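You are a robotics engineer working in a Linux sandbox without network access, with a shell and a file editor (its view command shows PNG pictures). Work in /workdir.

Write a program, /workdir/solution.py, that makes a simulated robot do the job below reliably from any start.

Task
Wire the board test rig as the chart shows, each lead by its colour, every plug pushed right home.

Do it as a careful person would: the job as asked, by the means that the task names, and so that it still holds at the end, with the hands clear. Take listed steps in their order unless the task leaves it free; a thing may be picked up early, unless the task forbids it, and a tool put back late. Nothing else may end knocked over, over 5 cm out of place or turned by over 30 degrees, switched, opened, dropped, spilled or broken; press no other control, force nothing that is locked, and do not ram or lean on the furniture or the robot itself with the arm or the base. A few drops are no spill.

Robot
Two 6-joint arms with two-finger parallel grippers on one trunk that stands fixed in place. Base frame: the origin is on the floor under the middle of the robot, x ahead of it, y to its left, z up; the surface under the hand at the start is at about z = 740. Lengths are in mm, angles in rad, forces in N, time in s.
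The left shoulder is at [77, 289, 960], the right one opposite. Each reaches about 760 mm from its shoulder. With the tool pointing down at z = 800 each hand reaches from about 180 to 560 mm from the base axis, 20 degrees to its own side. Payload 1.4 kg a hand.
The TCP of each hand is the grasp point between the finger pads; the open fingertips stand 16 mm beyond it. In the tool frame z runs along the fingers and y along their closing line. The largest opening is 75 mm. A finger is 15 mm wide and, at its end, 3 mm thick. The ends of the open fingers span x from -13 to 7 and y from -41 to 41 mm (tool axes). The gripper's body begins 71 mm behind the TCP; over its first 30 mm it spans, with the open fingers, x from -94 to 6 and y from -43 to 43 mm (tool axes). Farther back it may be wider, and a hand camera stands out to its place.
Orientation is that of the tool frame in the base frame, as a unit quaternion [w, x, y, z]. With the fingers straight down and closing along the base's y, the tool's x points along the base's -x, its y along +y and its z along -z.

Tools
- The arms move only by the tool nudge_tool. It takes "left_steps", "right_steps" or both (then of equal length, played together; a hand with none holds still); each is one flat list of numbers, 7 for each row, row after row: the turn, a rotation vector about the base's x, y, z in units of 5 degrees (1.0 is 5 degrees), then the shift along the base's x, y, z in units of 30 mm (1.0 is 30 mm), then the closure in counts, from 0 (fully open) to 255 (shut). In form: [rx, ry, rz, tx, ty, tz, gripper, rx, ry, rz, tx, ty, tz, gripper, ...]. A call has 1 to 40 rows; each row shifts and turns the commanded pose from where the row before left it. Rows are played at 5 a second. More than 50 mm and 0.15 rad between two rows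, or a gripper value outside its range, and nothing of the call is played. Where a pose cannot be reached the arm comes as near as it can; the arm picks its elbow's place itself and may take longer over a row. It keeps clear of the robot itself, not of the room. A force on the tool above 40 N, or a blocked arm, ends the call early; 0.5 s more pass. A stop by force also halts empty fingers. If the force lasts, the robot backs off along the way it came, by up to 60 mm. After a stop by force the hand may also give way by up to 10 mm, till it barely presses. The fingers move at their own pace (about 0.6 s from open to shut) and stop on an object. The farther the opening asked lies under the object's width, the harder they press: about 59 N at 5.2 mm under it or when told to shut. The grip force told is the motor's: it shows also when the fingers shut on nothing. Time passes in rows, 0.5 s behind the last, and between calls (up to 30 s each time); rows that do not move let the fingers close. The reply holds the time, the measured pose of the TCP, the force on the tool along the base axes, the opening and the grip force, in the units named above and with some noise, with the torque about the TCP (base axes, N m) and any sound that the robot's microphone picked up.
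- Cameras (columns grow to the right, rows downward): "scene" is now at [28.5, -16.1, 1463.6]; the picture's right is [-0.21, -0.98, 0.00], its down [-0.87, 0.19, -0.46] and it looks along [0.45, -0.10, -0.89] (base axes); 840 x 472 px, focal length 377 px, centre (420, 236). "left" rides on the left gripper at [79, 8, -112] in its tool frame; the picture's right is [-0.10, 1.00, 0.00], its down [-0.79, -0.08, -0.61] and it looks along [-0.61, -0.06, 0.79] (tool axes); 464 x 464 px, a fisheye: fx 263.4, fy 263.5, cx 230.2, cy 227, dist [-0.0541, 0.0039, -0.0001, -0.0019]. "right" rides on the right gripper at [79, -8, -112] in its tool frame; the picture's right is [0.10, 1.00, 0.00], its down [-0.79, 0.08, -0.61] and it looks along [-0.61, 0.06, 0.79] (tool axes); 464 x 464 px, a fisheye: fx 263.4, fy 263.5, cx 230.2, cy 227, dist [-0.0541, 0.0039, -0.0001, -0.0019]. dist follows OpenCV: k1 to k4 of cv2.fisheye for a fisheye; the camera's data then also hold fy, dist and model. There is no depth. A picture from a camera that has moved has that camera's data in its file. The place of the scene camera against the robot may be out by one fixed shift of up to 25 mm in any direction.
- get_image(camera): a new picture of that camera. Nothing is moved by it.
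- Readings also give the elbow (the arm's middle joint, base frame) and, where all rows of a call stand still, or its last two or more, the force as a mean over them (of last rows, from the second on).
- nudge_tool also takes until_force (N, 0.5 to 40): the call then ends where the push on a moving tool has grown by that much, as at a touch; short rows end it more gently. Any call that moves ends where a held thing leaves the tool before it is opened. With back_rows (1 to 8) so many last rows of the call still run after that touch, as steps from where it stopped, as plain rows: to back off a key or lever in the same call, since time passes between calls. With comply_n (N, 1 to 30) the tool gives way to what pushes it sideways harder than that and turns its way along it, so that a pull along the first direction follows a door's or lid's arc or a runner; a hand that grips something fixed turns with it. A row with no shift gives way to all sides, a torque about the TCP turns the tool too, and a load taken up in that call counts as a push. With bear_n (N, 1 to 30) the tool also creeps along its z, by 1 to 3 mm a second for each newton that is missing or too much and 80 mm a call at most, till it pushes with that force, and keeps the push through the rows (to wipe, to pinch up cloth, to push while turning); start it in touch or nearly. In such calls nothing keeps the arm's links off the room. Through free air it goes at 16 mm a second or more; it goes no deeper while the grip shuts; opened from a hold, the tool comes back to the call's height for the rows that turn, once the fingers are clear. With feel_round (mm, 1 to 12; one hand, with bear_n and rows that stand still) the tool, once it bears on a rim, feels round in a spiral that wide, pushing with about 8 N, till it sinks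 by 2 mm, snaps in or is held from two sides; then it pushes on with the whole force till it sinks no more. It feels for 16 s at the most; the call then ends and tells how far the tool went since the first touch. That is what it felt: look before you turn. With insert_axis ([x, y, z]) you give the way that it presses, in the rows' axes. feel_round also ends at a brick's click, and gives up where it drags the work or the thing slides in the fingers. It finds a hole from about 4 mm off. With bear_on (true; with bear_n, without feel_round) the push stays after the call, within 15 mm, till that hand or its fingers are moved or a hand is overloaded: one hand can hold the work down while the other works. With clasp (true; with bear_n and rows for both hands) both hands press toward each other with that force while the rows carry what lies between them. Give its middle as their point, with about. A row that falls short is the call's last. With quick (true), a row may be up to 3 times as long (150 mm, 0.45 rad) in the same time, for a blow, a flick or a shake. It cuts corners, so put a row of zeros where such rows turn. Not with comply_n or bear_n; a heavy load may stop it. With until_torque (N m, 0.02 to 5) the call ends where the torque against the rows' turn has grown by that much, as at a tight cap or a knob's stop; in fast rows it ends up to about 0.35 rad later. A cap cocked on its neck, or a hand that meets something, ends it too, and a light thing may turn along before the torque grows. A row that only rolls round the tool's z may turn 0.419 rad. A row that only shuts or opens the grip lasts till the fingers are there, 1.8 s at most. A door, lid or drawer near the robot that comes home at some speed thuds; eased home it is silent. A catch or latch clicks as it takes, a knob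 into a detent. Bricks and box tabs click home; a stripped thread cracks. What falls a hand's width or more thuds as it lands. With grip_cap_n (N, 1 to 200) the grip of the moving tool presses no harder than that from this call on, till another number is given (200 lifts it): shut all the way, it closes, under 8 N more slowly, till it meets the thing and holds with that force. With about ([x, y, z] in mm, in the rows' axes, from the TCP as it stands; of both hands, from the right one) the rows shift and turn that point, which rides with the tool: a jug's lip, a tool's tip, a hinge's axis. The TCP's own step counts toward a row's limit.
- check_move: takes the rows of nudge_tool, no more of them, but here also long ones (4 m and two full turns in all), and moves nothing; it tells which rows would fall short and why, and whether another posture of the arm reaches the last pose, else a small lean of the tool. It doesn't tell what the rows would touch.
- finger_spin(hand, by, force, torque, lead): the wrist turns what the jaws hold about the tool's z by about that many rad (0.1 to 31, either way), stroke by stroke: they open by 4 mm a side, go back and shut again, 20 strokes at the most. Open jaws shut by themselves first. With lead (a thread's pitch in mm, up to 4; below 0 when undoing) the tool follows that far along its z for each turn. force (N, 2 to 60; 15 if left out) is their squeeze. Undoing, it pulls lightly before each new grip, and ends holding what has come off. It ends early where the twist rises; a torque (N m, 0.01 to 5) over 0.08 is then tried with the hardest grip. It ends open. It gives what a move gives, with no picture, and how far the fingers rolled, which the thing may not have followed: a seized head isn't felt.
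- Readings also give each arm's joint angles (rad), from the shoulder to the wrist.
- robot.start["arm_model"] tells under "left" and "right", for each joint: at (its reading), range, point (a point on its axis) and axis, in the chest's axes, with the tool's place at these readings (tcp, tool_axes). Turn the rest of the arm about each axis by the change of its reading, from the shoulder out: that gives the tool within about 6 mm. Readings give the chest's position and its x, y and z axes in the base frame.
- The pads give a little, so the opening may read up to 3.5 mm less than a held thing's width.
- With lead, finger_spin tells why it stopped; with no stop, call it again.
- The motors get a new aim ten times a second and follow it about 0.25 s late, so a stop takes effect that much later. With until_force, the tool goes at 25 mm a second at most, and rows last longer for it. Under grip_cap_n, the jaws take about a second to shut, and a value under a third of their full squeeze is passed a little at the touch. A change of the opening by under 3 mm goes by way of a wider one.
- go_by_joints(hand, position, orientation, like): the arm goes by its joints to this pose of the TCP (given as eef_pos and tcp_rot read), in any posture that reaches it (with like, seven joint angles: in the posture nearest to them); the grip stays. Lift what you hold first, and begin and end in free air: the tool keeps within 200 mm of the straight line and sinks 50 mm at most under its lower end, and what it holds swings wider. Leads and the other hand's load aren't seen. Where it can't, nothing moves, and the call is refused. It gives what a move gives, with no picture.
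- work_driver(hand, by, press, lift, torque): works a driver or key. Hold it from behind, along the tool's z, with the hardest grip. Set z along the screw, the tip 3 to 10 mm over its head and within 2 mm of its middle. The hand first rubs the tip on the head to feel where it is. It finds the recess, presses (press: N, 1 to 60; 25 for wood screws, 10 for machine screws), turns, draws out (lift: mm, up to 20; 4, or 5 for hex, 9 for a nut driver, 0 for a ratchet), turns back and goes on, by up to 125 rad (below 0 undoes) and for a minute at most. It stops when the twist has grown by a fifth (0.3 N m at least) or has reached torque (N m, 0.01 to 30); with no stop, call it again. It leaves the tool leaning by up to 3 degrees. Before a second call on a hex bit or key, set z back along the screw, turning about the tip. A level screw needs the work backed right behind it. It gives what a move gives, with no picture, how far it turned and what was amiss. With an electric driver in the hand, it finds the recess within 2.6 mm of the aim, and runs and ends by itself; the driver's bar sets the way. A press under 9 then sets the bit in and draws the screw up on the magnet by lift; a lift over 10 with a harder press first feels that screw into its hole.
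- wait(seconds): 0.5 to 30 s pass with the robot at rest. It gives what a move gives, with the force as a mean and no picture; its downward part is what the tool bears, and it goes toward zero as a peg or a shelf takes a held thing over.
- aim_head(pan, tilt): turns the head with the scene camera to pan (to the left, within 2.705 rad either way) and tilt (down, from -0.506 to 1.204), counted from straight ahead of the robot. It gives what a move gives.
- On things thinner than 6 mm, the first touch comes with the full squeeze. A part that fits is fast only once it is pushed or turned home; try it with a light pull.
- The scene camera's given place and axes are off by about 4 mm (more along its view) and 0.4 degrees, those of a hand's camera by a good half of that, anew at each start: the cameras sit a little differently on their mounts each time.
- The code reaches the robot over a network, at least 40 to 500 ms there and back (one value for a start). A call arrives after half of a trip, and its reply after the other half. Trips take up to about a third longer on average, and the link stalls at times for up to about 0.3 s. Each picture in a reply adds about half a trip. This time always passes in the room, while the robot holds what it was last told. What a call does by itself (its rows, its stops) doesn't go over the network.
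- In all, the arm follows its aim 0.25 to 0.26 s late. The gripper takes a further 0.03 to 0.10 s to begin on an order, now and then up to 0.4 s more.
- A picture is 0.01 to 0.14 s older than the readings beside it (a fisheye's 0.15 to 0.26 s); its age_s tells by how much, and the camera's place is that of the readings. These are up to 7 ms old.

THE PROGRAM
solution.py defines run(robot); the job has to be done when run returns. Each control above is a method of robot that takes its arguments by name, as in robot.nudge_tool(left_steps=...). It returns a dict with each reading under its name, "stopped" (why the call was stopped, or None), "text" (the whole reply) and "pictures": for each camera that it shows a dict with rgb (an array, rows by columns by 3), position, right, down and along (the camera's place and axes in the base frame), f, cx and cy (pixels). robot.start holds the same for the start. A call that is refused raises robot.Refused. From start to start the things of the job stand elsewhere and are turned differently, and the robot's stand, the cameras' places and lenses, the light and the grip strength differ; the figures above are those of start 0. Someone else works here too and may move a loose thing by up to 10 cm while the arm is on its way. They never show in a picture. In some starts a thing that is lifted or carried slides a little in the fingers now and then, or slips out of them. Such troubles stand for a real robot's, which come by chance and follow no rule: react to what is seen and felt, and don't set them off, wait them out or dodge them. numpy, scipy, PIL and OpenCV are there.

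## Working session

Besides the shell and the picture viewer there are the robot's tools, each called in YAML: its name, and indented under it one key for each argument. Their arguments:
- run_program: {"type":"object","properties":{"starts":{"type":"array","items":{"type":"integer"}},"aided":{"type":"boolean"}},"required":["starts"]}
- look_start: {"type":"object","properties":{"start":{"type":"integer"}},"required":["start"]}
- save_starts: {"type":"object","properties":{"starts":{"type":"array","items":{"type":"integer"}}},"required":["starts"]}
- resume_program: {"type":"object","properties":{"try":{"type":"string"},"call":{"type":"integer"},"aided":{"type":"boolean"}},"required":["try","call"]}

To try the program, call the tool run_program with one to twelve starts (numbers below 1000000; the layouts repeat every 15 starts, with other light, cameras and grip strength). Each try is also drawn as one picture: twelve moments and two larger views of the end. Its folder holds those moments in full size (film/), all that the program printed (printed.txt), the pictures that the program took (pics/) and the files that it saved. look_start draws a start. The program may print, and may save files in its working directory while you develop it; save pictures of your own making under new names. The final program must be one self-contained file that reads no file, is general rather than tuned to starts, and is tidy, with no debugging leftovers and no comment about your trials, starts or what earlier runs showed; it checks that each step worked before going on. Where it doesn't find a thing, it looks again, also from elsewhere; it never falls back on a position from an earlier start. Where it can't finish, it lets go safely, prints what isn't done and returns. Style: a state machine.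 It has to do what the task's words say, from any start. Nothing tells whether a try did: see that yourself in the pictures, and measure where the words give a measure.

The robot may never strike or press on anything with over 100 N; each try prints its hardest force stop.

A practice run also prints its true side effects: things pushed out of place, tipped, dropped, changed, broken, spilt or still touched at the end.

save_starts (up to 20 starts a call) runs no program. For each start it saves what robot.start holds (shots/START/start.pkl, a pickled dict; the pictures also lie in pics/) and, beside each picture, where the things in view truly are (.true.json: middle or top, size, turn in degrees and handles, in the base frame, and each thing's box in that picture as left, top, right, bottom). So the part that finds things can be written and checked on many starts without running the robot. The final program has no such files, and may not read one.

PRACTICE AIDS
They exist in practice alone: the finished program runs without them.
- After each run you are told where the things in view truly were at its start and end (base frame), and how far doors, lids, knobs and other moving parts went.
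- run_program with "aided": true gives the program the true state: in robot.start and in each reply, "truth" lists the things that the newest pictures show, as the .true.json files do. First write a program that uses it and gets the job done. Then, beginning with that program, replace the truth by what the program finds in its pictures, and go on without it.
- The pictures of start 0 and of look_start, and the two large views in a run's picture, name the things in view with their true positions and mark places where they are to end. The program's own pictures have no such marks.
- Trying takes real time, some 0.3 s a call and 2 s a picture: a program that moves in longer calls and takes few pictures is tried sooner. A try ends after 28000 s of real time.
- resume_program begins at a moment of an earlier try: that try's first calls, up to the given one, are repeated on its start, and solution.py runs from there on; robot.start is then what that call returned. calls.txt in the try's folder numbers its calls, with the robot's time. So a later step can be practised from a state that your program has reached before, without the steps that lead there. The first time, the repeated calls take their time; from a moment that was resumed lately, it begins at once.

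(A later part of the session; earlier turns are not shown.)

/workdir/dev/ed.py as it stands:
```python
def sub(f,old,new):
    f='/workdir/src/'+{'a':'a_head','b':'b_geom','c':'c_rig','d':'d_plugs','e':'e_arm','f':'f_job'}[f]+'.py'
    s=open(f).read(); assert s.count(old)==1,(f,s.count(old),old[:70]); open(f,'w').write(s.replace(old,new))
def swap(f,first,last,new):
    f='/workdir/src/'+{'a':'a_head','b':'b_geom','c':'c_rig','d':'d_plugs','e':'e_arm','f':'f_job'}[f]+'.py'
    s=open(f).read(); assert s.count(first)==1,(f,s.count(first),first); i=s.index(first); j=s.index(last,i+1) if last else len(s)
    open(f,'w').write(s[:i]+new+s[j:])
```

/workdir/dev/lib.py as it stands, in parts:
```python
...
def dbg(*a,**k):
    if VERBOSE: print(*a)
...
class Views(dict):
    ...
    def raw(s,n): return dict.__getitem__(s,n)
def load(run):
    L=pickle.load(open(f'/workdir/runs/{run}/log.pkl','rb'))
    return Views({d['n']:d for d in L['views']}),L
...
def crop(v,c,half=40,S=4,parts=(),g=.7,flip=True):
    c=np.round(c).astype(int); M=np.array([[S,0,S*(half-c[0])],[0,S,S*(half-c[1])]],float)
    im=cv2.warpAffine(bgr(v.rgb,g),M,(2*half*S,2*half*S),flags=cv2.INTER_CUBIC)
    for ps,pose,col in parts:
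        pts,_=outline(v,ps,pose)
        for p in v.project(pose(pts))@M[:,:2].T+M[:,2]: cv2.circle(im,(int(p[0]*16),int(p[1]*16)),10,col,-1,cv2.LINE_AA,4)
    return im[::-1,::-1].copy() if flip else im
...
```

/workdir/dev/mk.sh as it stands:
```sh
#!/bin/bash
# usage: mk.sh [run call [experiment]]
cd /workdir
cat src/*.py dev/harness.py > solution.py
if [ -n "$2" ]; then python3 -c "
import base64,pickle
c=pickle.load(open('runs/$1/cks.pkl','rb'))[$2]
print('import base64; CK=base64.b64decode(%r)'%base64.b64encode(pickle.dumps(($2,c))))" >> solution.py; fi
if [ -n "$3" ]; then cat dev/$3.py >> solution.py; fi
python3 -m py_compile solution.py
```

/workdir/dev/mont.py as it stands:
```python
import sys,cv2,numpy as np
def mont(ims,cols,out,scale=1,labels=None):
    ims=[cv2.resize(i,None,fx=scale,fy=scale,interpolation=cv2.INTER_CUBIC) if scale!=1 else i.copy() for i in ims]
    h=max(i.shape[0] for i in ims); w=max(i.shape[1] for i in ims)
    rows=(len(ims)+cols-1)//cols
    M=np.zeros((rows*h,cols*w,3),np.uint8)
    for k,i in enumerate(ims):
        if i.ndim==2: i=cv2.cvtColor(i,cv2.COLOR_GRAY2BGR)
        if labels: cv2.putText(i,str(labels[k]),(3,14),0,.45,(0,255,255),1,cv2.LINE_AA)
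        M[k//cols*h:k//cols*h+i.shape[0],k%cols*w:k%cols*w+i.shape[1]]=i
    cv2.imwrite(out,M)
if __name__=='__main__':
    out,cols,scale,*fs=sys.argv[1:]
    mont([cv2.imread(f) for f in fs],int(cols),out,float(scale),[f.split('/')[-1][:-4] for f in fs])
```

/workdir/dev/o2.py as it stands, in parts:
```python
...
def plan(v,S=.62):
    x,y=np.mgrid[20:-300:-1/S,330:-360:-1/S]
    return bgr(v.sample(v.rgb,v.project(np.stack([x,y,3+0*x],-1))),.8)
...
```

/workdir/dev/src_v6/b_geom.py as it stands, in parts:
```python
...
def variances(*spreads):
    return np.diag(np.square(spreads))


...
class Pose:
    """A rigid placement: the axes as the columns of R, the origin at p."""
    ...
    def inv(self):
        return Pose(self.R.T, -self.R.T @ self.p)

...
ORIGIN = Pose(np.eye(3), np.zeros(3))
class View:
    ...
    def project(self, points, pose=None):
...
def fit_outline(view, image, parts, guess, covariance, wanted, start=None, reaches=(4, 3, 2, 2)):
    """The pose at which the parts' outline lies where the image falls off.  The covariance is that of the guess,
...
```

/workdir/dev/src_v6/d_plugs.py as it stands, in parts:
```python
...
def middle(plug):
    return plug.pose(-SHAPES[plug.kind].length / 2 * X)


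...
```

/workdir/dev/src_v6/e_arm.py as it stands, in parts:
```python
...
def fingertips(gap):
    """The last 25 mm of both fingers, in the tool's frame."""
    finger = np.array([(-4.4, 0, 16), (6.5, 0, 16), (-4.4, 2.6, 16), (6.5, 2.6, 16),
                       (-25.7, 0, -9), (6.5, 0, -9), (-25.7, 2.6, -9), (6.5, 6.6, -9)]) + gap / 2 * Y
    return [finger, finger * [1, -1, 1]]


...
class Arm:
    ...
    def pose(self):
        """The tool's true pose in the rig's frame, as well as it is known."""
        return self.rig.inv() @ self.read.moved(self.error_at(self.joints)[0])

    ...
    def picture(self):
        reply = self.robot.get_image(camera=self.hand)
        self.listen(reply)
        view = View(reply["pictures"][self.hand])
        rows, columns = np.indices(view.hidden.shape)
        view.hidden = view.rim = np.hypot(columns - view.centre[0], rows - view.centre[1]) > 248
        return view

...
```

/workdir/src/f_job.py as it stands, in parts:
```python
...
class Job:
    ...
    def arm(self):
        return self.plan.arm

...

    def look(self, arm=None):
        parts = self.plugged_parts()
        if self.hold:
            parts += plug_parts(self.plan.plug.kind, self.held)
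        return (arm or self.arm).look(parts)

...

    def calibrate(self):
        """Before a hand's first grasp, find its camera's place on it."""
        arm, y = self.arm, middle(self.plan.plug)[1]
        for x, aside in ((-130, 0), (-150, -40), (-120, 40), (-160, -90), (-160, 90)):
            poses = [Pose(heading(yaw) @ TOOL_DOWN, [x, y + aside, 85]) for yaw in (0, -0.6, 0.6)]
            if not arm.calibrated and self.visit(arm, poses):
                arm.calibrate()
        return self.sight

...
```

```bash
cd /workdir; cat src/c_rig.py src/d_plugs.py; cat dev/harness.py
```

```text
# ---------------------------------------------------------------- the rig

Box = namedtuple("Box", "y width height depth colour")
Port = namedtuple("Port", "box y kind")

BOXES = {
    "supply": Box(271, 118.5, 84, 110, (175, 170, 155)),
    "meter": Box(143, 98.5, 74, 110, (25, 85, 135)),
    "programmer": Box(25, 98.5, 64, 100, (170, 55, 35)),
    "tester": Box(-138, 188.5, 64, 160, (42, 46, 43)),
    "speaker": Box(-292, 81, 84, 90, (95, 95, 92)),
}
ROW = Box(0, 660, 60, 90, None)  # takes in the dark gaps between the boxes
PORTS = {
    "supply 12 V": Port("supply", 299, "barrel"),
    "supply 4 V": Port("supply", 243, "barrel"),
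    "meter IN": Port("meter", 168, "barrel"),
    "meter OUT": Port("meter", 118, "barrel"),
    "programmer PC": Port("programmer", 50, "usb-a"),
    "programmer PHONE": Port("programmer", 0, "usb-a"),
    "tester POWER": Port("tester", -69, "barrel"),
    "tester DATA": Port("tester", -115, "usb-c"),
    "tester MIC": Port("tester", -161, "jack"),
    "tester AUDIO": Port("tester", -207, "jack"),
    "speaker IN": Port("speaker", -292, "jack"),
}
HOLES = {"barrel": (6.3, 6.3), "jack": (4.3, 4.3), "usb-a": (12.8, 5.3), "usb-c": (9.2, 3.4)}
DISPLAYS = {"supply": (86.3, 55.9, 79.9, (25, 30, 25)), "meter": (72, 55.9, 69.8, (100, 112, 75))}
PORT_Z, RING_RADIUS, FOOT = 30.0, 10.5, 2.0
RING_COLOUR, MAT_COLOUR = np.array([135., 135, 130]), np.array([90., 110, 80])


def box_corners(box):
    return np.array([(x, box.y + s * box.width / 2, z)
                     for x in (0, box.depth) for s in (-1, 1) for z in (0, box.height)])


def rig_cover(view, margin):
    return view.cover([box_corners(box) for box in (*BOXES.values(), ROW)], margin)


def port_pose(name, depth=0.0):
    return Pose(np.eye(3), [depth, PORTS[name].y, PORT_Z])


def rig_edges():
    """Points on the rig's edges, with direction, outward side, colour step and spread in pixels."""
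    rows = []

    def line(start, end, outward, inner, outer, spread):
        start, end = np.array(start, float), np.array(end, float)
        count = max(3, int(np.linalg.norm(end - start) / 6))
        for t in (np.arange(count) + 0.5) / count:
            rows.append([*(start + t * (end - start)), *unit(end - start), *outward, *(outer - inner), spread])

    for port in PORTS.values():
        for angle in np.radians(np.arange(45, 316, 15)):
            outward = np.sin(angle) * Y + np.cos(angle) * Z
            rows.append([*(port.y * Y + PORT_Z * Z + RING_RADIUS * outward), *np.cross(X, outward), *outward,
                         *(BOXES[port.box].colour - RING_COLOUR), 0.25])
        width, height = HOLES[port.kind]
        for angle in np.radians(np.arange(0, 360, 45 if width == height else 90)):
            outward = np.sin(angle) * Y + np.cos(angle) * Z
            rows.append([*(port.y * Y + PORT_Z * Z + outward * [0, width / 2, height / 2]), *np.cross(X, outward),
                         *outward, *RING_COLOUR, 0.3])
    for name, box in BOXES.items():
        colour, top = np.array(box.colour, float), box.height
        left, right = box.y + box.width / 2, box.y - box.width / 2
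        line((0, left - 5, FOOT), (0, right + 5, FOOT), -Z, colour, MAT_COLOUR, 0.7)
        if name != "supply":
            line((0, left - 5, top), (0, right + 5, top), Z, colour, 1.25 * colour, 1.2)
        for y, outward in ((left, Y), (right, -Y)):
            line((0, y, FOOT + 5), (0, y, top - 5), outward, colour, 0.45 * colour + 0.15 * MAT_COLOUR, 1.2)
        if name in DISPLAYS:
            width, low, high, screen = DISPLAYS[name]
            left, right, screen = box.y + width / 2, box.y - width / 2, np.array(screen, float)
            for z, outward in ((low, -Z), (high, Z)):
                line((0, left - 3, z), (0, right + 3, z), outward, screen, colour, 0.35)
            for y, outward in ((left, Y), (right, -Y)):
                line((0, y, low + 3), (0, y, high - 3), outward, screen, colour, 0.35)
    rows = np.array(rows)
    return rows[:, 0:3], rows[:, 3:6], rows[:, 6:9], rows[:, 9:12], rows[:, 12]


def rig_patches():
    """Points on the panels, on the tops and on the mat before them, with the tones they should show."""
    points, colours = [], []
    for y in np.arange(-360, 360, 6.0):
        for x in (-9, -18, -27):
            points.append((x, y, 0))
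            colours.append(MAT_COLOUR)
        for name, box in BOXES.items():
            if abs(y - box.y) > box.width / 2:
                continue
            width, low, high, screen = DISPLAYS.get(name, (0, 0, 0, None))
            for z in np.arange(FOOT + 2.5, box.height, 5):
                on_ring = any(np.hypot(y - p.y, z - PORT_Z) < RING_RADIUS for p in PORTS.values())
                on_screen = abs(y - box.y) < width / 2 and low < z < high
                points.append((0, y, z))
                colours.append(RING_COLOUR if on_ring else screen if on_screen else box.colour)
            for x in (8, 24, 40):
                points.append((x, y, box.height))
                colours.append(1.2 * np.array(box.colour))
    return np.array(points, float), tones(np.array(colours, float))


EDGES, PATCHES = rig_edges(), rig_patches()


def rig_likeness(view, pose, image):
    """Correlation between the rig's colours and the toned picture, seen from that pose."""
    pixels = view.project(PATCHES[0], pose)
    seen = view.sees(pixels)
    if seen.sum() < 120:
        return 0.0
    at = pixels[seen].round().astype(int)
    found, wanted = image[at[:, 1], at[:, 0]], PATCHES[1][seen]
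    found, wanted = found - found.mean(0), wanted - wanted.mean(0)
    return float((found * wanted).sum() / np.sqrt((found ** 2).sum() * (wanted ** 2).sum() + 1e-9))


def fit_rig_edges(view, pose, guess, spread):
    """From this camera pose, find the one at which the rig's edges lie on the picture's; the spread is the guess's."""
    prior = np.diag(1 / np.r_[spread, 0.3] ** 2)
    for reach in (7, 5, 3, 2, 2):
        seen = view.sees(view.project(EDGES[0], pose))
        if seen.sum() < 40:
            return Fit(pose, np.diag(spread ** 2), 0.0)
        points, along, outward, steps, sigma = (column[seen] for column in EDGES)
        pixels = view.project(points, pose)
        normals = unit(view.project(points + 0.5 * along, pose) - pixels)[:, ::-1] * [1, -1]
        normals *= np.sign(((view.project(points + 0.5 * outward, pose) - pixels) * normals).sum(1))[:, None]
        offsets, strength = find_edges(view, view.smooth, pixels, normals, steps, reach)
        found = strength > 2
        slopes = [((view.project(points, pose.moved(1e-4 * e)) - pixels) * normals).sum(1) / 1e-4 for e in np.eye(6)]
        slopes = np.stack(slopes + [np.sign(steps.sum(1))], 1)  # the last unknown: bright sides bleed into dark ones
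        step, sigma, so_far = np.zeros(7), sigma + 0.04 * reach, np.r_[guess.step_to(pose), 0]
        for k in range(12):
            misfit = (slopes @ step - offsets) / sigma
            weights = found / (sigma * (1 + (misfit / max(1.7, 1.5 * reach * 0.8 ** k)) ** 2)) ** 2
            information = slopes.T @ (weights[:, None] * slopes) / 4 + prior
            step = np.linalg.solve(information, slopes.T @ (weights * offsets) / 4 - prior @ so_far)
        pose = pose.moved(step)
    sharp = sigma < 0.5
    share = (found & (np.abs(slopes @ step - offsets) < 0.7))[sharp].sum() / max(sharp.sum(), 40)
    return Fit(pose, np.linalg.inv(information)[:6, :6], share)


def rig_fits(view, guess, spread):
    """Fits of the camera's pose to the panels, from the guess itself and then from ever wider searches round it."""
    if spread[0] <= 0.02:
        yield fit_rig_edges(view, guess, guess, spread)
    image = cv2.GaussianBlur(tones(view.rgb), (0, 0), 1.5)
    for least in ([0.025] * 3 + [4] * 3, [0.04] * 3 + [10] * 3):
        spread = np.maximum(spread, least)
        likeliest = guess.moved(search_best(lambda step: rig_likeness(view, guess.moved(step), image), spread))
        for shift in (0 * Z, Z, Y, -Y):  # the labels above the rings, or one side of a ring, can mislead the fit
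            fit = fit_rig_edges(view, likeliest.shifted(RING_RADIUS * shift), guess, spread)
            if rig_likeness(view, fit.pose, image) > 0.3:
                yield fit


def register(view, guess, spread):
    """The camera's pose in the rig's frame, fitted to the panels; None if they aren't found."""
    best = Fit(guess, None, 0.0)
    for fit in rig_fits(view, guess, spread):
        dbg("reg", max(fit.share, best.share), view=view, quiet=True)
        if fit.share > best.share + 0.1 or best.share <= 0.5 < fit.share:
            best = fit
        if best.share > 0.85:
            break
    return best if best.share > 0.5 else None


def locate_rig(view):
    """The head camera's pose in the rig's frame, from one of its pictures; None if that doesn't show the rig."""
    image = cv2.GaussianBlur(tones(view.rgb), (0, 0), 1.0)
    red = cv2.morphologyEx((image[..., 1] > 0.55).astype(np.uint8), cv2.MORPH_OPEN, disc(3))
    _, _, stats, centres = cv2.connectedComponentsWithStats(red)
    programmer = BOXES["programmer"]

    def placed(spot, step):
        R = turn(step[0] * Z)
        return Pose(R, spot + step[1:] - R @ [30, programmer.y, programmer.height - 10])

    def likeness(spot, step):
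        return rig_likeness(view, placed(spot, step).inv() @ view.told, image)

    tried = []
    for spot in view.on_level(centres[1:][stats[1:, cv2.CC_STAT_AREA] > 150], BENCH_Z + programmer.height - 10):
        for yaw in np.radians(np.arange(-100, 101, 8)):
            tried.append((likeness(spot, np.array([yaw, 0, 0, 0])), yaw, spot))
    for _, yaw, spot in sorted(tried, key=lambda entry: -entry[0])[:3]:
        first = np.array([yaw, 0, 0, 0])
        step = first + search_best(lambda s: likeness(spot, first + s), [0.08, 15, 15, 8], rounds=10)
        guess = placed(spot, step).inv() @ view.told
        fit = register(view, guess, np.array([0.007, 0.007, 0.02, 12, 12, 12]))
        if fit and rig_likeness(view, fit.pose, image) > 0.5:
            return fit.pose
    return None


# ---------------------------------------------------------------- the plugs

class Shape:
    """A plug's shape.  Its frame has x along the pin and the origin in the front face of the body."""

    def __init__(self, pin, length, width, height):
        self.pin, self.length, self.width, self.height = pin, length, width, height
        self.round = width == height
        self.body = self.solid(0, -length, width, height)
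        self.relief = np.vstack([circle(-length, 3.75), circle(-length - 10, 2.3)])
        self.stub = np.vstack([circle(-length - 10, 2), circle(-length - 18, 2)])
        self.halo = self.solid(3, -length - 7, width + 7, height + 7)

    def solid(self, front, back, width, height):
        if self.round:
            return np.vstack([circle(front, width / 2 - 1), circle(front - 1, width / 2),
                              circle(back + 1, width / 2), circle(back, width / 2 - 1)])
        corners = np.array([(x, y * width / 2, z * height / 2)
                            for x in (front, back) for y in (-1, 1) for z in (-1, 1)])
        inward = -0.7 * np.sign(corners - corners.mean(0))
        return np.vstack([corners + inward * (1 - axis) for axis in np.eye(3)])

    def lying(self, x, y, yaw):
        """The pose on the bench with the middle of the body at this place."""
        R = turn(yaw * Z)
        return Pose(R, np.array([x, y, self.height / 2]) + R[:, 0] * self.length / 2)


def circle(x, radius):
    angles = np.radians(np.arange(0, 360, 15))
    return np.stack([np.full(len(angles), x), radius * np.cos(angles), radius * np.sin(angles)], 1)


SHAPES = {"barrel": Shape(10, 28, 12, 12), "jack": Shape(12, 30, 11, 11),
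          "usb-a": Shape(9, 28, 18, 9), "usb-c": Shape(6, 28, 14, 9)}
HUES = {"red": ((1.0, 0.25), 0.25, 0.5), "yellow": ((-0.25, -1.0), 0.1, 0.33), "blue": ((-1.0, 0.8), 0.12, 0.35)}
CONTRASTS = {"red": (1, -1, 0), "yellow": (0.5, 0.5, -1), "blue": (-1, 0, 1), "black": (0.3, -1.4, 0.1)}
Plug = namedtuple("Plug", "colour kind pose score covariance", defaults=(1.0, variances(0.02, 0.05, 0.1, 3, 3, 0.8)))


def mat_colour(view):
    """The colour of the greenest part of the bench before the panels."""
    x, y = np.mgrid[-260:-8:6.0, -400:400:6.0]
    pixels = view.project(np.stack([x, y, 0 * x], -1).reshape(-1, 3))
    if view.sees(pixels).sum() < 40:
        return MAT_COLOUR
    colours = view.sample(view.smooth, pixels[view.sees(pixels)])
    green = -tones(colours)[:, 1:].sum(1)
    return np.median(colours[green > np.percentile(green, 75) - 0.08], axis=0)


def colour_maps(view):
    """How far each pixel shows the mat or a lead of each colour, from 0 to 1."""
    rgb = view.smooth * (MAT_COLOUR / mat_colour(view)).astype(np.float32)
    hue = (tones(rgb) - tones(MAT_COLOUR))[..., 1:]
    maps = {name: np.clip((hue @ np.float32(way) - low) / span, 0, 1) for name, (way, low, span) in HUES.items()}
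    maps["yellow"] *= 1 - maps["red"]
    around = cv2.morphologyEx(rgb[..., 1], cv2.MORPH_CLOSE, disc(6 if view.fisheye is None else 24))
    dark = np.clip((0.8 - rgb[..., 1] / np.maximum(around, 30)) / 0.3, 0, 1)
    if view.fisheye is not None:  # from near, a shadow is as dark as a plug, but it stays green
        dark *= np.clip((cv2.GaussianBlur(hue.mean(-1), (0, 0), 1) - 0.03) / 0.07, 0, 1)
    maps["black"] = dark * (1 - np.maximum.reduce(list(maps.values())))
    maps["mat"] = np.float32((np.linalg.norm(hue, axis=-1) < 0.14) & (rgb[..., 1] > 40))
    return maps


def other_leads(view, colour, margin=0):
    """The pixels that show a lead of another colour, if that is a bright one."""
    maps = colour_maps(view)
    shown = np.maximum.reduce([maps[other] for other in HUES if other != colour]) > 0.5
    return cv2.dilate(np.uint8(shown & ~rig_cover(view, 2)), disc(margin)) > 0


def contrast_map(view, colour):
    """An image that falls off at the outline of a plug of that colour."""
    if colour == "black":
        return np.log(view.smooth + 10) @ np.float32(CONTRASTS[colour]) * 80
    return view.smooth @ np.float32(CONTRASTS[colour])


def plug_likeness(view, image, shape, pose):
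    """The colour within the plug's outline less that around it; image holds the colour and what can be seen."""
    parts = (shape.halo, shape.stub, shape.relief, shape.body)
    pixels = np.split(view.project(pose(np.vstack(parts))), np.cumsum([len(part) for part in parts[:-1]]))
    both = np.vstack(pixels[:2])
    corner, zoom = both.min(0), 63 / np.ptp(both, axis=0).max()
    labels = np.zeros((64, 64), np.uint8)
    for label, part in zip((1, 2, 2, 3), pixels):
        cv2.fillConvexPoly(labels, cv2.convexHull(((part - corner) * zoom * 16).astype(np.int32)), label, shift=4)
    patch = cv2.warpAffine(image, np.c_[zoom * np.eye(2), -zoom * corner], (64, 64))
    labels, seen = labels.ravel(), patch[..., 1].ravel()
    area = np.bincount(labels, minlength=4) + 1e-6
    visible = np.bincount(labels, seen, 4)
    mean = np.bincount(labels, patch[..., 0].ravel() * seen, 4) / np.maximum(visible, 0.7 * area)
    return 0.7 * mean[3] + 0.3 * mean[2] - mean[1]


def tail_likeness(view, image, shape, pose):
    """How clearly a cable runs on behind the plug, at whatever bend."""
    bend, along = np.mgrid[-0.8:0.81:0.08, 6:29:2.0]
    points = np.stack([-shape.length - 14 - along * np.cos(bend), along * np.sin(bend), 0 * along - 2], -1)
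    return view.sample(image, view.project(pose(points))).prod(-1).mean(1).max()


def settle_plug(likeness, spot):
    """Climb from this place and yaw to the nearest best."""
    best = likeness(spot)
    for size in (1, 0.5, 0.25):
        for _ in range(5):
            c, s = np.cos(spot[2]), np.sin(spot[2])
            steps = size * np.array([[4 * c, 4 * s, 0], [-2 * s, 2 * c, 0], [0, 0, 0.15]])
            score, step = max(((likeness(spot + step), step) for step in (*steps, *-steps)), key=lambda e: e[0])
            if score <= best:
                break
            best, spot = score, spot + step
    return best, spot


def find_plugs(view, colour, kinds, near=None, within=150):
    """The plugs of that colour that lie before the panels, the clearest first."""
    maps = colour_maps(view)
    free = ~view.hidden & ~rig_cover(view, 1)
    image = np.dstack([maps[colour], free]).astype(np.float32)
    x, y = np.mgrid[-420:0:2.0, -420:440:2.0]
    pixels = view.project(np.stack([x, y, 5 + 0 * x], -1))
    usable = view.sees(pixels) & (np.hypot(x - view.pose.p[0], y - view.pose.p[1]) < 3.2 * view.pose.p[2])
    if near is not None:
        usable &= np.hypot(x - near[0], y - near[1]) < within
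    mat, seen = (cv2.blur(view.sample(layer * image[..., 1], pixels), (31, 31)) for layer in (maps["mat"], 1))
    plan = view.sample(maps[colour] * free, pixels) * usable
    plan = cv2.GaussianBlur(plan, (0, 0), 2) - cv2.GaussianBlur(plan, (0, 0), 8)
    peaks = np.argwhere((plan == ndimage.maximum_filter(plan, 9)) & (plan > 0.2) & (mat > 0.4 * seen))
    plugs = []
    for row, column in sorted(peaks, key=lambda peak: -plan[tuple(peak)])[:10]:
        place = np.array([x[row, column], y[row, column]])
        for kind in kinds:
            shape = SHAPES[kind]

            def likeness(spot):
                return plug_likeness(view, image, shape, shape.lying(*spot))

            spots = [np.r_[place + shift * np.array([np.cos(yaw), np.sin(yaw)]), yaw]
                     for yaw in np.radians(np.arange(0, 360, 22.5)) for shift in (-5, 5)]
            spots.sort(key=lambda spot: -likeness(spot))
            settled = [settle_plug(likeness, spot) for spot in spots[:2]]
            x0, y0, yaw = max(settled, key=lambda e: e[0])[1]
            settled.append(settle_plug(likeness, np.array([x0 - 4 * np.cos(yaw), y0 - 4 * np.sin(yaw), yaw + np.pi])))
            score, spot = max(settled, key=lambda e: e[0] + 0.2 * tail_likeness(view, image, shape, shape.lying(*e[1])))
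            if score > (0.42 if view.fisheye is None else 0.55):
                plugs.append(Plug(colour, kind, shape.lying(*spot), score))
    kept = []
    for plug in sorted(plugs, key=lambda plug: -plug.score):
        places = [other.pose.inv()(middle(plug)) for other in kept]
        if not any(-70 < along < 15 and abs(aside) < 10 for along, aside, _ in places):
            kept.append(plug)
    return kept


def middle(plug):
    return plug.pose(-SHAPES[plug.kind].length / 2 * X)


def room_beside(view, plug):
    """How far from the plug's axis the nearest other lead lies, where the fingers would go."""
    along, aside = np.mgrid[-28:-5:2.0, -40:41:1.0]
    pixels = view.project(plug.pose(np.stack([along, aside, 0 * along - 2], -1)))
    return np.abs(aside[view.sample(np.float32(other_leads(view, plug.colour)), pixels) > 0.5]).min(initial=np.inf)


def fit_plug(view, colour, kind, guess, covariance, start=None, reaches=(4, 3, 2, 2)):
    shape = SHAPES[kind]
    return fit_outline(view, contrast_map(view, colour), (shape.body, shape.relief, shape.stub), guess, covariance,
                       lambda points: points[:, 0] > -shape.length - 9, start, reaches)


def track_plug(view, plug):
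    """The lying plug with its pose fitted to one more picture; None if it isn't there any more."""
    view.hidden = view.hidden | other_leads(view, plug.colour, 3)
    unsure = plug.covariance + variances(0.003, 0.003, 0.02, 0.5, 0.8, 0.5)
    fit = fit_plug(view, plug.colour, plug.kind, plug.pose, unsure, reaches=(6, 4, 3, 2, 2))
    for found in find_plugs(view, plug.colour, [plug.kind], middle(plug), 22)[:1] if fit.share < 0.75 else ():
        other = fit_plug(view, plug.colour, plug.kind, found.pose, found.covariance)
        if other.share > max(fit.share + 0.2, 0.7) and found.pose.R[:, 0] @ plug.pose.R[:, 0] > 0.85:
            fit = other
    dbg("track", fit.pose.p, ypr(fit.pose.R @ TOOL_DOWN), "share", fit.share, view=view, draw=((SHAPES[plug.kind].body, SHAPES[plug.kind].relief), fit.pose))
    return plug._replace(pose=fit.pose, covariance=fit.covariance) if fit.share > 0.35 else None


def standing_out(view, port, colour):
    """How far the body of the plug in this port stands off the panel; None unless it is seen to sit straight."""
    kind = PORTS[port].kind
    fits = [fit_plug(view, colour, kind, port_pose(port, -out), variances(0.02, 0.03, 0.03, 4, 0.3, 0.15))
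            for out in np.arange(0, SHAPES[kind].pin, 3)]
    fit = max(fits, key=lambda fit: fit.share)
    dbg("seat", port, fit.pose.p - port_pose(port).p, "share", fit.share, view=view, draw=((SHAPES[kind].body, SHAPES[kind].relief), fit.pose))
    return -fit.pose.p[0] if fit.share > (0.5 if colour == "black" else 0.65) else None


# ================================================================ development harness
import time, pickle as _pk, os as _os, sys as _sys, traceback as _tb
np.set_printoptions(precision=2, suppress=True, linewidth=220)
LIMIT=750
class Rec:
    """Counts and records the calls."""
    def __init__(s, robot, n=0):
        s._r=robot; s.start=robot.start; s.Refused=robot.Refused; s.n=n; s.t=0; s.calls=[]; s.truth=None
    def __getattr__(s,name):
        if name.startswith('_'): raise AttributeError(name)
        def call(**kw):
            if sum(c[1]!='check_move' for c in s.calls)>LIMIT or s.n>3*LIMIT: raise KeyboardInterrupt('too many calls')
            r=getattr(s._r,name)(**kw); s.n+=1; s.t=r.get('time_s',s.t); s.truth=r.get('truth',s.truth)
            s.calls.append((s.n,name,kw,{k:v for k,v in r.items() if k not in('pictures','text')}))
            ex=[l for l in r.get('text','').split('\n') if l and not l.startswith(('left','right','chest','head','time','stop','pic','truth','hardest'))]
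            if ex and name not in('get_image','check_move'): dbg('TEXT',str(ex)[:200])
            return r
        return call
_VIEWS={}; _REC=None; _LOG=None; _SUM=[]
_vinit=View.__init__
def _vi(self,p):
    _vinit(self,p); self.n=_REC.n if _REC else 0
View.__init__=_vi
def _keep(v,**more):
    d=_VIEWS.setdefault(v.n,dict(n=v.n,rgb=v.rgb.astype('u1'),told=(v.told.R,v.told.p),lens=(v.focal,v.centre,v.fisheye),R=v.pose.R,p=v.pose.p,draw=[],tag='',truth=_REC.truth,reg=True))
    d.update(more); return d
_look=Arm.look
def _logged_look(self,*a,**k):
    g=self.pose; v=_look(self,*a,**k); t=self.pose
    _keep(v,hand=self.hand,tool=(t.R,t.p),gap=self.gap,reg=v.registered,share=v.share,read=(self.read.R,self.read.p),cmd=(self.command.R,self.command.p),aim=(self.aim.R,self.aim.p),joints=self.joints,hiding=a[0] if a else [])
    if not v.registered: dbg('UNREGISTERED',v.share)
    elif np.abs(g.p-t.p).max()>4: dbg('jump',t.p-g.p)
    return v
Arm.look=_logged_look
def ypr(R):
    e=Rotation.from_matrix(R@TOOL_DOWN).as_euler('ZYX',degrees=True); return e*[1,-1,1]
def _enc(o):
    if isinstance(o,Rec): return ('__rec',)
    if isinstance(o,Arm): return ('__arm',o.hand)
    if isinstance(o,View): return None
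    if isinstance(o,(Pose,Chain)): return ('__obj',type(o).__name__,_enc(o.__dict__))
    if isinstance(o,tuple) and hasattr(o,'_fields'): return ('__nt',type(o).__name__,[_enc(x) for x in o])
    if isinstance(o,Counter): return o.copy()
    if isinstance(o,set): return set(o)
    if isinstance(o,np.ndarray): return o.copy()
    if isinstance(o,dict): return {k:_enc(v) for k,v in o.items()}
    if isinstance(o,list): return [_enc(v) for v in o]
    return o
def _dec(o,arms):
    if isinstance(o,tuple) and o and isinstance(o[0],str):
        if o[0]=='__rec': return _REC
        if o[0]=='__arm': return arms[o[1]]
        if o[0]=='__obj': c=globals()[o[1]]; x=c.__new__(c); x.__dict__=_dec(o[2],arms); return x
        if o[0]=='__nt': return globals()[o[1]](*[_dec(x,arms) for x in o[2]])
    if isinstance(o,Counter): return o
    if isinstance(o,dict): return {k:_dec(v,arms) for k,v in o.items()}
    if isinstance(o,list): return [_dec(v,arms) for v in o]
    return o
_CKS={}
def dbg(*a,view=None,draw=None,job=None,quiet=False,skip=False):
    if skip: return
    if quiet: view.share=a[1]; return
    if _LOG is None: return
    s=' '.join(f'{x:.2f}' if isinstance(x,(float,np.floating)) else str(x) for x in a).replace('np.float64','').replace('array','')
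    _LOG.write(f'{_REC.n:4d} {_REC.t:5.0f} {s}\n'); _LOG.flush()
    if view is not None:
        d=_keep(view); d['tag']+=str(a[0])[:6]+' '
        for parts,pose in ([draw] if isinstance(draw,tuple) else draw or []):
            d['draw'].append(view.project(pose(outline(view,parts,pose)[0])))
    if job is not None:
        _CKS.setdefault(_REC.n,(a[1],_enc(job.__dict__),{m.hand:_enc(m.__dict__) for m in job.arms}))
def _save():
    _pk.dump(dict(views=list(_VIEWS.values()),calls=_REC.calls,start={k:v for k,v in _REC.start.items() if k!='pictures'}),open('log.pkl','wb'))
    _pk.dump(_CKS,open('cks.pkl','wb'))
_run=run
def run(robot):
    global _REC,_LOG
    _LOG=open('dbg.txt','w'); t0=time.process_time()
    try:
        if 'CK' in globals():
            n,(state,jd,ad)=_pk.loads(CK); _REC=Rec(robot,n)
            arms={h:Arm.__new__(Arm) for h in HANDS}
            for h in HANDS: arms[h].__dict__=_dec(ad[h],arms)
            job=Job.__new__(Job); job.__dict__=_dec(jd,arms)
            Job.find_rig=lambda self: getattr(self,state)
            if 'experiment' in globals(): experiment(job)
            else: job.run()
        else:
            _REC=Rec(robot); _run(_REC)
    except (Exception,KeyboardInterrupt):
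        dbg('CRASH',_tb.format_exc()); print(_tb.format_exc()[-400:])
    finally: dbg('cpu',time.process_time()-t0); _save()
```

```bash
cd /workdir/dev; cat > t13.py <<'E'
from lib import *
import re
C=[]
for d in sorted(glob.glob('../runs/02[6-9]*')+glob.glob('../runs/03[0134]*')):
    r=d.split('/')[-1]
    try: V,L=load(r)
    except Exception as e: continue
    txt=open(d+'/dbg.txt').read().split('\n')
    for l in txt:
        m=re.match(r'\s*(\d+)\s+\d+ calibrate (\w+) \[(.*)\] (\S+)',l)
        if m and int(m[1]) in V:
            n=int(m[1]); raw=V.raw(n)
            gap=[c[3].get(m[2]+'_finger_gap') for c in L['calls'] if c[0]<=n and m[2]+'_finger_gap' in c[3]][-1]
            C.append(dict(run=r,n=n,hand=m[2],raw={k:raw[k] for k in('rgb','told','lens','R','p','n','reg')},gap=gap,share=float(m[4]),shift=[float(x) for x in m[3].split()]))
pickle.dump(C,open('calib.pkl','wb')); print(len(C))
E
python3 t13.py
cat > t14.py <<'E'
from lib import *
C=pickle.load(open('calib.pkl','rb'))
C.sort(key=lambda c:c['share'])
ims=[]
for c in C[:10]:
    v=Views({0:c['raw']})[0]
    for k,f in enumerate(fingertips(c['gap'])):
        px=v.project(f).mean(0)
        im=crop(v,px,half=45,S=3,parts=[([f],Pose(np.eye(3),c['shift']),(0,0,255)),([f],ORIGIN,(255,255,0))])
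        cv2.putText(im,f"{c['run']} {c['share']}",(3,14),0,.45,(255,255,255),1,cv2.LINE_AA)
        ims.append(im)
rows=[np.hstack(ims[i:i+4]) for i in range(0,20,4)]
cv2.imwrite('../v/a.png',np.vstack(rows))
print([(c['run'],c['n'],c['share'],c['shift']) for c in C[:10]])
E
python3 t14.py
```

```text
101
[('034_start179', 10, 0.73, [-5.47, 3.37, 7.32]), ('027_start30', 10, 0.77, [-0.96, 0.72, -3.61]), ('030_start120', 10, 0.77, [-0.21, 0.43, -0.27]), ('033_start165', 10, 0.77, [-2.02, -2.64, 0.78]), ('027_start17', 83, 0.78, [-2.14, -1.89, -1.57]), ('033_start167', 89, 0.78, [1.02, -1.77, -0.76]), ('033_start183', 90, 0.78, [-0.27, -3.82, -2.25]), ('031_start162', 10, 0.8, [1.53, -0.33, -1.84]), ('033_start168', 10, 0.81, [-1.55, 0.69, 0.09]), ('031_start172', 59, 0.83, [0.6, -0.04, -2.14])]
```

View /workdir/v/a.png

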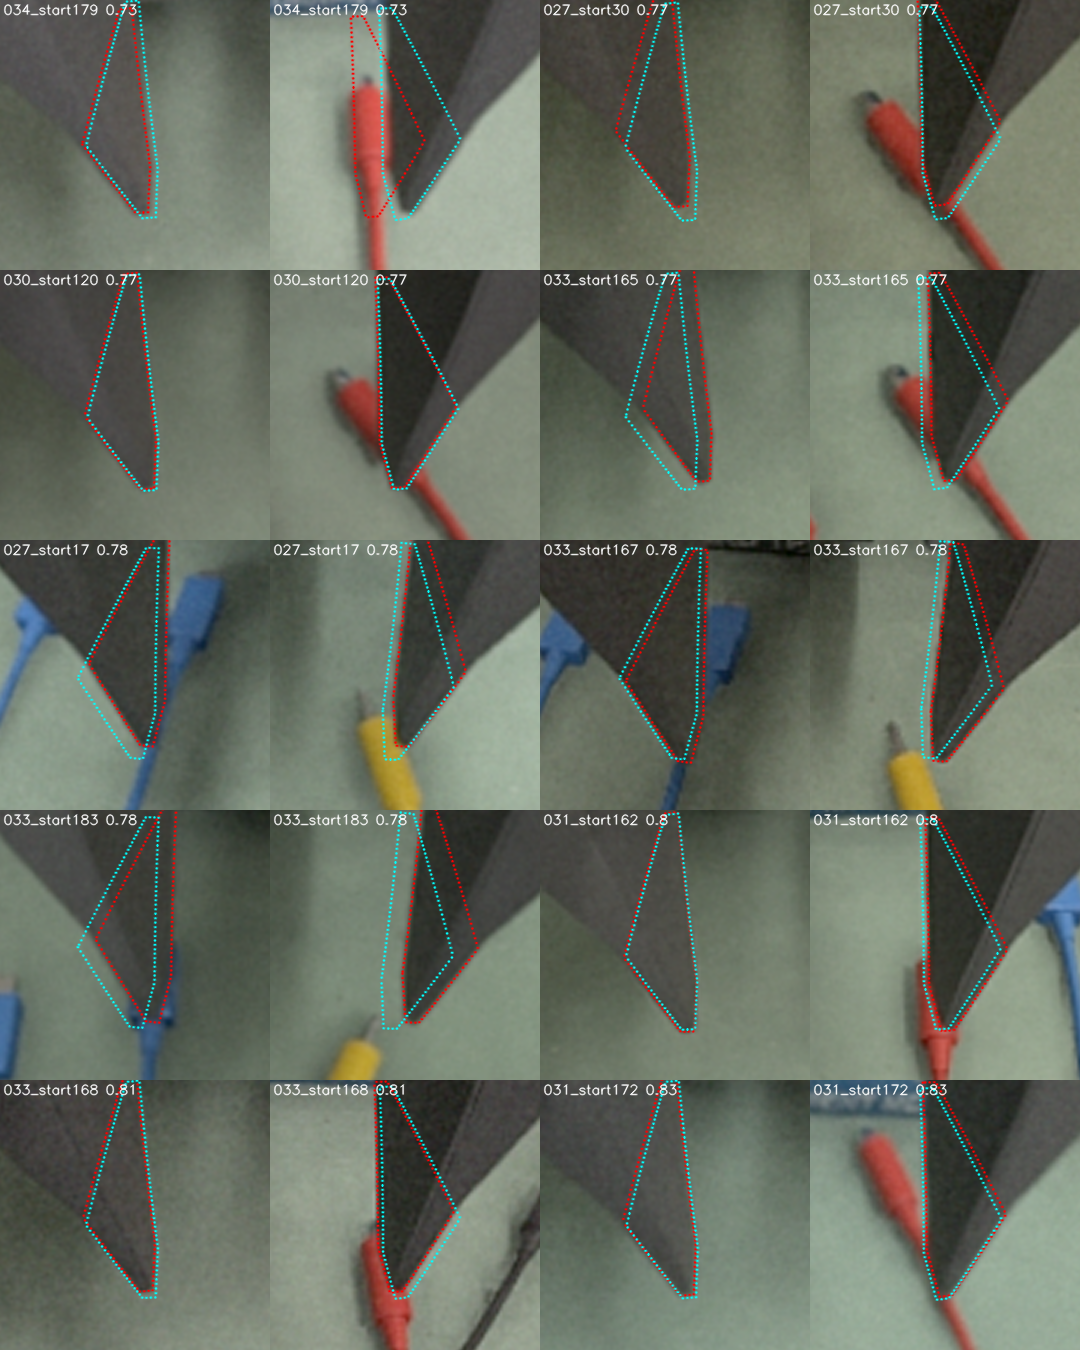

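```bash
cd /workdir/dev; python3 - <<'E'
from ed import *
swap('e','    def calibrate(self):','    def look(self','''    def calibrate(self, views):
        """Find the camera's place on the gripper from the open fingertips against the mat.  They keep their place in
        all the pictures, so merging these wipes out what lies on the mat."""
        view = views[-1]
        view.pose = self.mount
        merged = np.minimum.reduce([each.smooth @ np.float32([0.3, -1, 0.3]) for each in views])
        fit = fit_outline(view, merged, fingertips(self.gap), ORIGIN, variances(0.002, 0.002, 0.002, 3, 3, 3),
                          lambda points: points[:, 2] > 0, reaches=(13, 9, 5, 3, 2, 2))
        dbg("calibrate", self.hand, fit.pose.p, fit.share, view=view, draw=(fingertips(self.gap), fit.pose))
        if fit.share > 0.97 - 0.05 * len(views):
            self.mount, self.calibrated, self.sightings = fit.pose.inv() @ self.mount, True, []

''')
sub('f','''        arm, y = self.arm, middle(self.plan.plug)[1]
        for x, aside''','''        arm, y, views = self.arm, middle(self.plan.plug)[1], []
        for x, aside''')
sub('f','''                arm.calibrate()
''','''                views.append(arm.picture())
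                arm.calibrate(views)
''')
E
cat > t15.py <<'E'
from lib import *
C=pickle.load(open('calib.pkl','rb'))
C.sort(key=lambda c:c['share'])
def fit(views,mount,gap):
    view=views[-1]; view.pose=mount
    rows,columns=np.indices(view.hidden.shape); view.hidden=np.hypot(columns-view.centre[0],rows-view.centre[1])>248
    merged=np.minimum.reduce([e.smooth@np.float32([.3,-1,.3]) for e in views])
    return fit_outline(view,merged,fingertips(gap),ORIGIN,variances(.002,.002,.002,3,3,3),lambda p:p[:,2]>0,reaches=(13,9,5,3,2,2))
for c in C[:26]+C[-4:]:
    V,L=load(c['run']); v=V[c['n']]; mount=v.pose
    nxt=[n for n in sorted(V) if n>c['n'] and V.raw(n).get('hand')==c['hand'] and V.raw(n)['gap']>74][:2]
    f1=fit([v],mount,c['gap']); out=f"{c['run']} {f1.pose.p} {f1.share:.2f}"
    vs=[v]
    for n in nxt:
        vs=[V[n]]+vs; f=fit(vs,mount,c['gap']); out+=f" | {f.pose.p} {f.share:.2f}"
    print(out)
E
python3 t15.py
```

```text
034_start179 [-5.47  3.37  7.32] 0.73 | [ 1.7   0.14 -4.96] 1.00 | [ 1.62  0.21 -4.91] 0.99
027_start30 [-0.96  0.72 -3.61] 0.77 | [-0.93  0.7  -3.53] 0.96 | [-0.98  0.7  -3.4 ] 0.99
030_start120 [-0.21  0.43 -0.27] 0.77 | [-0.27  0.44 -0.25] 0.96 | [-0.25  0.43 -0.33] 1.00
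033_start165 [-2.02 -2.64  0.78] 0.77 | [-2.05 -2.64  0.85] 1.00 | [-2.07 -2.64  0.89] 1.00
027_start17 [-2.14 -1.89 -1.57] 0.78 | [-2.2  -1.92 -1.58] 0.97 | [-2.23 -1.95 -1.53] 0.97
033_start167 [ 1.02 -1.77 -0.76] 0.78 | [ 1.04 -1.77 -0.56] 0.86 | [ 0.94 -1.83 -0.51] 0.94
033_start183 [-0.27 -3.82 -2.25] 0.78 | [-0.26 -3.84 -2.29] 0.77 | [-0.24 -3.81 -2.57] 1.00
031_start162 [ 1.53 -0.33 -1.84] 0.80 | [ 1.51 -0.34 -2.06] 0.83 | [ 1.46 -0.34 -1.91] 1.00
033_start168 [-1.55  0.69  0.09] 0.81 | [-1.56  0.68 -0.12] 1.00 | [-1.57  0.65 -0.39] 1.00
031_start172 [ 0.6  -0.04 -2.14] 0.83 | [ 0.56 -0.01 -1.83] 0.96 | [ 0.58 -0.02 -2.07] 0.99
028_start117 [ 1.52 -1.4  -1.67] 0.84 | [ 1.51 -1.4  -1.7 ] 0.84 | [ 1.35 -1.37 -1.33] 0.98
033_start177 [ 3.23 -0.1  -5.54] 0.84 | [ 3.38 -0.17 -3.25] 0.80 | [ 3.15 -0.13 -6.15] 0.99
033_start192 [-1.74  0.77  2.12] 0.84 | [-1.78  0.76  2.12] 0.87 | [-1.77  0.76  1.83] 1.00
031_start153 [ 0.06 -3.28 -0.29] 0.85 | [ 0.13 -3.29 -0.36] 0.85 | [ 0.07 -3.3  -0.45] 1.00
033_start187 [-0.89  0.71 -2.07] 0.85 | [-0.91  0.72 -2.06] 0.99 | [-0.9   0.72 -1.92] 0.98
027_start22 [ 5.72  1.41 -3.21] 0.86 | [ 5.68  1.43 -2.8 ] 1.00 | [ 5.68  1.43 -2.82] 1.00
030_start132 [ 2.   -1.75 -3.43] 0.86 | [ 1.99 -1.77 -3.46] 0.79 | [ 1.85 -1.76 -3.77] 0.92
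030_start142 [ 1.86 -0.84 -0.82] 0.86 | [ 1.83 -0.83 -0.6 ] 0.99 | [ 1.83 -0.84 -0.78] 0.96
027_start18 [-0.84 -4.39  2.7 ] 0.87 | [-0.86 -4.39  2.81] 1.00 | [-0.85 -4.38  2.89] 1.00
030_start147 [-1.17 -1.13  0.25] 0.87 | [-1.18 -1.14  0.22] 0.85 | [-1.34 -1.1   0.73] 0.98
027_start18 [-0.09 -2.08 -3.26] 0.88 | [-0.03 -2.09 -3.45] 0.88 | [-0.1  -2.1  -3.34] 1.00
027_start7 [ 2.47 -2.84 -2.43] 0.88 | [ 2.41 -2.81 -2.55] 1.00 | [ 2.41 -2.82 -2.53] 1.00
030_start123 [ 0.83  0.28 -0.32] 0.88 | [ 0.82  0.28 -0.38] 1.00 | [ 0.81  0.28 -0.56] 1.00
033_start192 [-2.46  1.17  3.04] 0.88 | [-2.48  1.17  2.73] 0.89 | [-2.5   1.16  3.01] 0.95
034_start198 [-0.54  0.05  1.45] 0.88 | [-0.55  0.04  1.51] 1.00 | [-0.56  0.02  1.47] 0.99
031_start157 [-0.51 -1.96  0.04] 0.90 | [-0.53 -1.96  0.03] 0.99 | [-0.53 -1.96  0.06] 0.99
033_start171 [ 0.1  -0.34 -3.51] 1.00 | [ 0.14 -0.31 -3.79] 1.00 | [ 0.14 -0.31 -3.78] 1.00
034_start175 [-0.15  0.2  -2.49] 1.00 | [-0.09  0.21 -2.47] 0.99 | [-0.09  0.21 -2.47] 1.00
034_start175 [-2.93  1.96  4.11] 1.00 | [-2.97  1.93  4.31] 1.00 | [-2.96  1.93  4.23] 1.00
034_start179 [ 0.4  -0.41 -2.8 ] 1.00 | [ 0.41 -0.4  -2.82] 1.00 | [ 0.4 -0.4 -2.9] 1.00
```

```bash
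cd /workdir; dev/mk.sh; cat dev/sum.py | head -40
```

```text
import sys,glob,re
# one compact line a run: the path through the states with the remarkable events
for d in sorted(sum((glob.glob(f'/workdir/runs/{a}*') for a in sys.argv[1:]),[]),key=lambda d:(d.split('/')[-1][:3],int(d.split('start')[-1]))):
    try: L=open(d+'/dbg.txt').read().split('\n')
    except FileNotFoundError: continue
    out=[]; downs=0; lean=[]; other=set()
    for l in L:
        w=l.split()
        if len(w)<3 or not w[0].isdigit(): continue
        n,t,k=w[:3]
        if k=='plan':
            g=re.search(r'\[(.*)\]',l).group(1).split(); g=[round(float(x)) for x in g]
            out.append(f"| {n} {w[3][0].upper()}:{w[5] if w[5]!='4' else '4V'}{'' if g==[39,0,0] else g}{'' if w[-1]=='True' else ' INDIRECT'}".replace(', ',',')); downs=0
        elif k=='down':
            downs+=1
            if downs>1: out.append('d')
        elif k=='gap' and not any(-3.2<float(w[3])-x<.3 for x in (11,12,14,18)): out.append('GAP'+w[3])
        elif k=='state' and w[3] in('back_off',): out.append('m')
        elif k=='state' and w[3] in('lay_down','regrip','scan'): out.append(w[3].upper()+'@'+n)
        elif k=='TEXT':
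            if 'snap' in l: out.append('*')
            elif 'thud' in l: out.append('thud@'+n)
            if 'leant' in l: lean.append((n,re.search(r'the (.*?) leant.*?(\d+) N',l).groups()))
            elif 'snap' not in l and 'thud' not in l and 'hardest' not in l: other.add(l[l.find('['):][:60])
        elif k=='attitude':
            a=[round(float(x)) for x in re.findall(r'-?[\d.]+',l[l.find('att'):])]
            if a!=[0,0,0]: out.append('att'+str(a).replace(' ',''))
        elif k=='beside' and float(w[3])<float(w[4])/2+3: out.append('n')
        elif k=='part': out.append('PART')
        elif k=='NOGO': out.append('x')
        elif k=='pushed': out.append('p')
        elif k=='UNREGISTERED': out.append('U')
        elif k=='STOPPED' and 'blocked' not in l: out.append(('FORCE@' if 'force' in l else 'OOR@' if 'out of reach' in l else 'STOP'+l[l.find('):')+2:][:20]+'@')+n)
        elif k=='CRASH': out.append('CRASH@'+n)
        elif k=='hold':
            m=re.search(r'\] ([\d.]+) wide \[(.*)\] ([\d.]+)',l)
            if m and float(m[3])>max(.5,float(m[1])+.15): out.append('slid@'+n) if max(abs(float(x))/l for x,l in zip(m[2].split(),(5,2,1.5)))>1 else None
        elif k=='ring' and float(w[-1])<.14: out.append('EMPTY@'+n)
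        elif k=='calibrate' and float(w[-1])<.72: out.append('cal?')
        elif k=='cpu': out.append(f'|| {n} calls {t}s')
```

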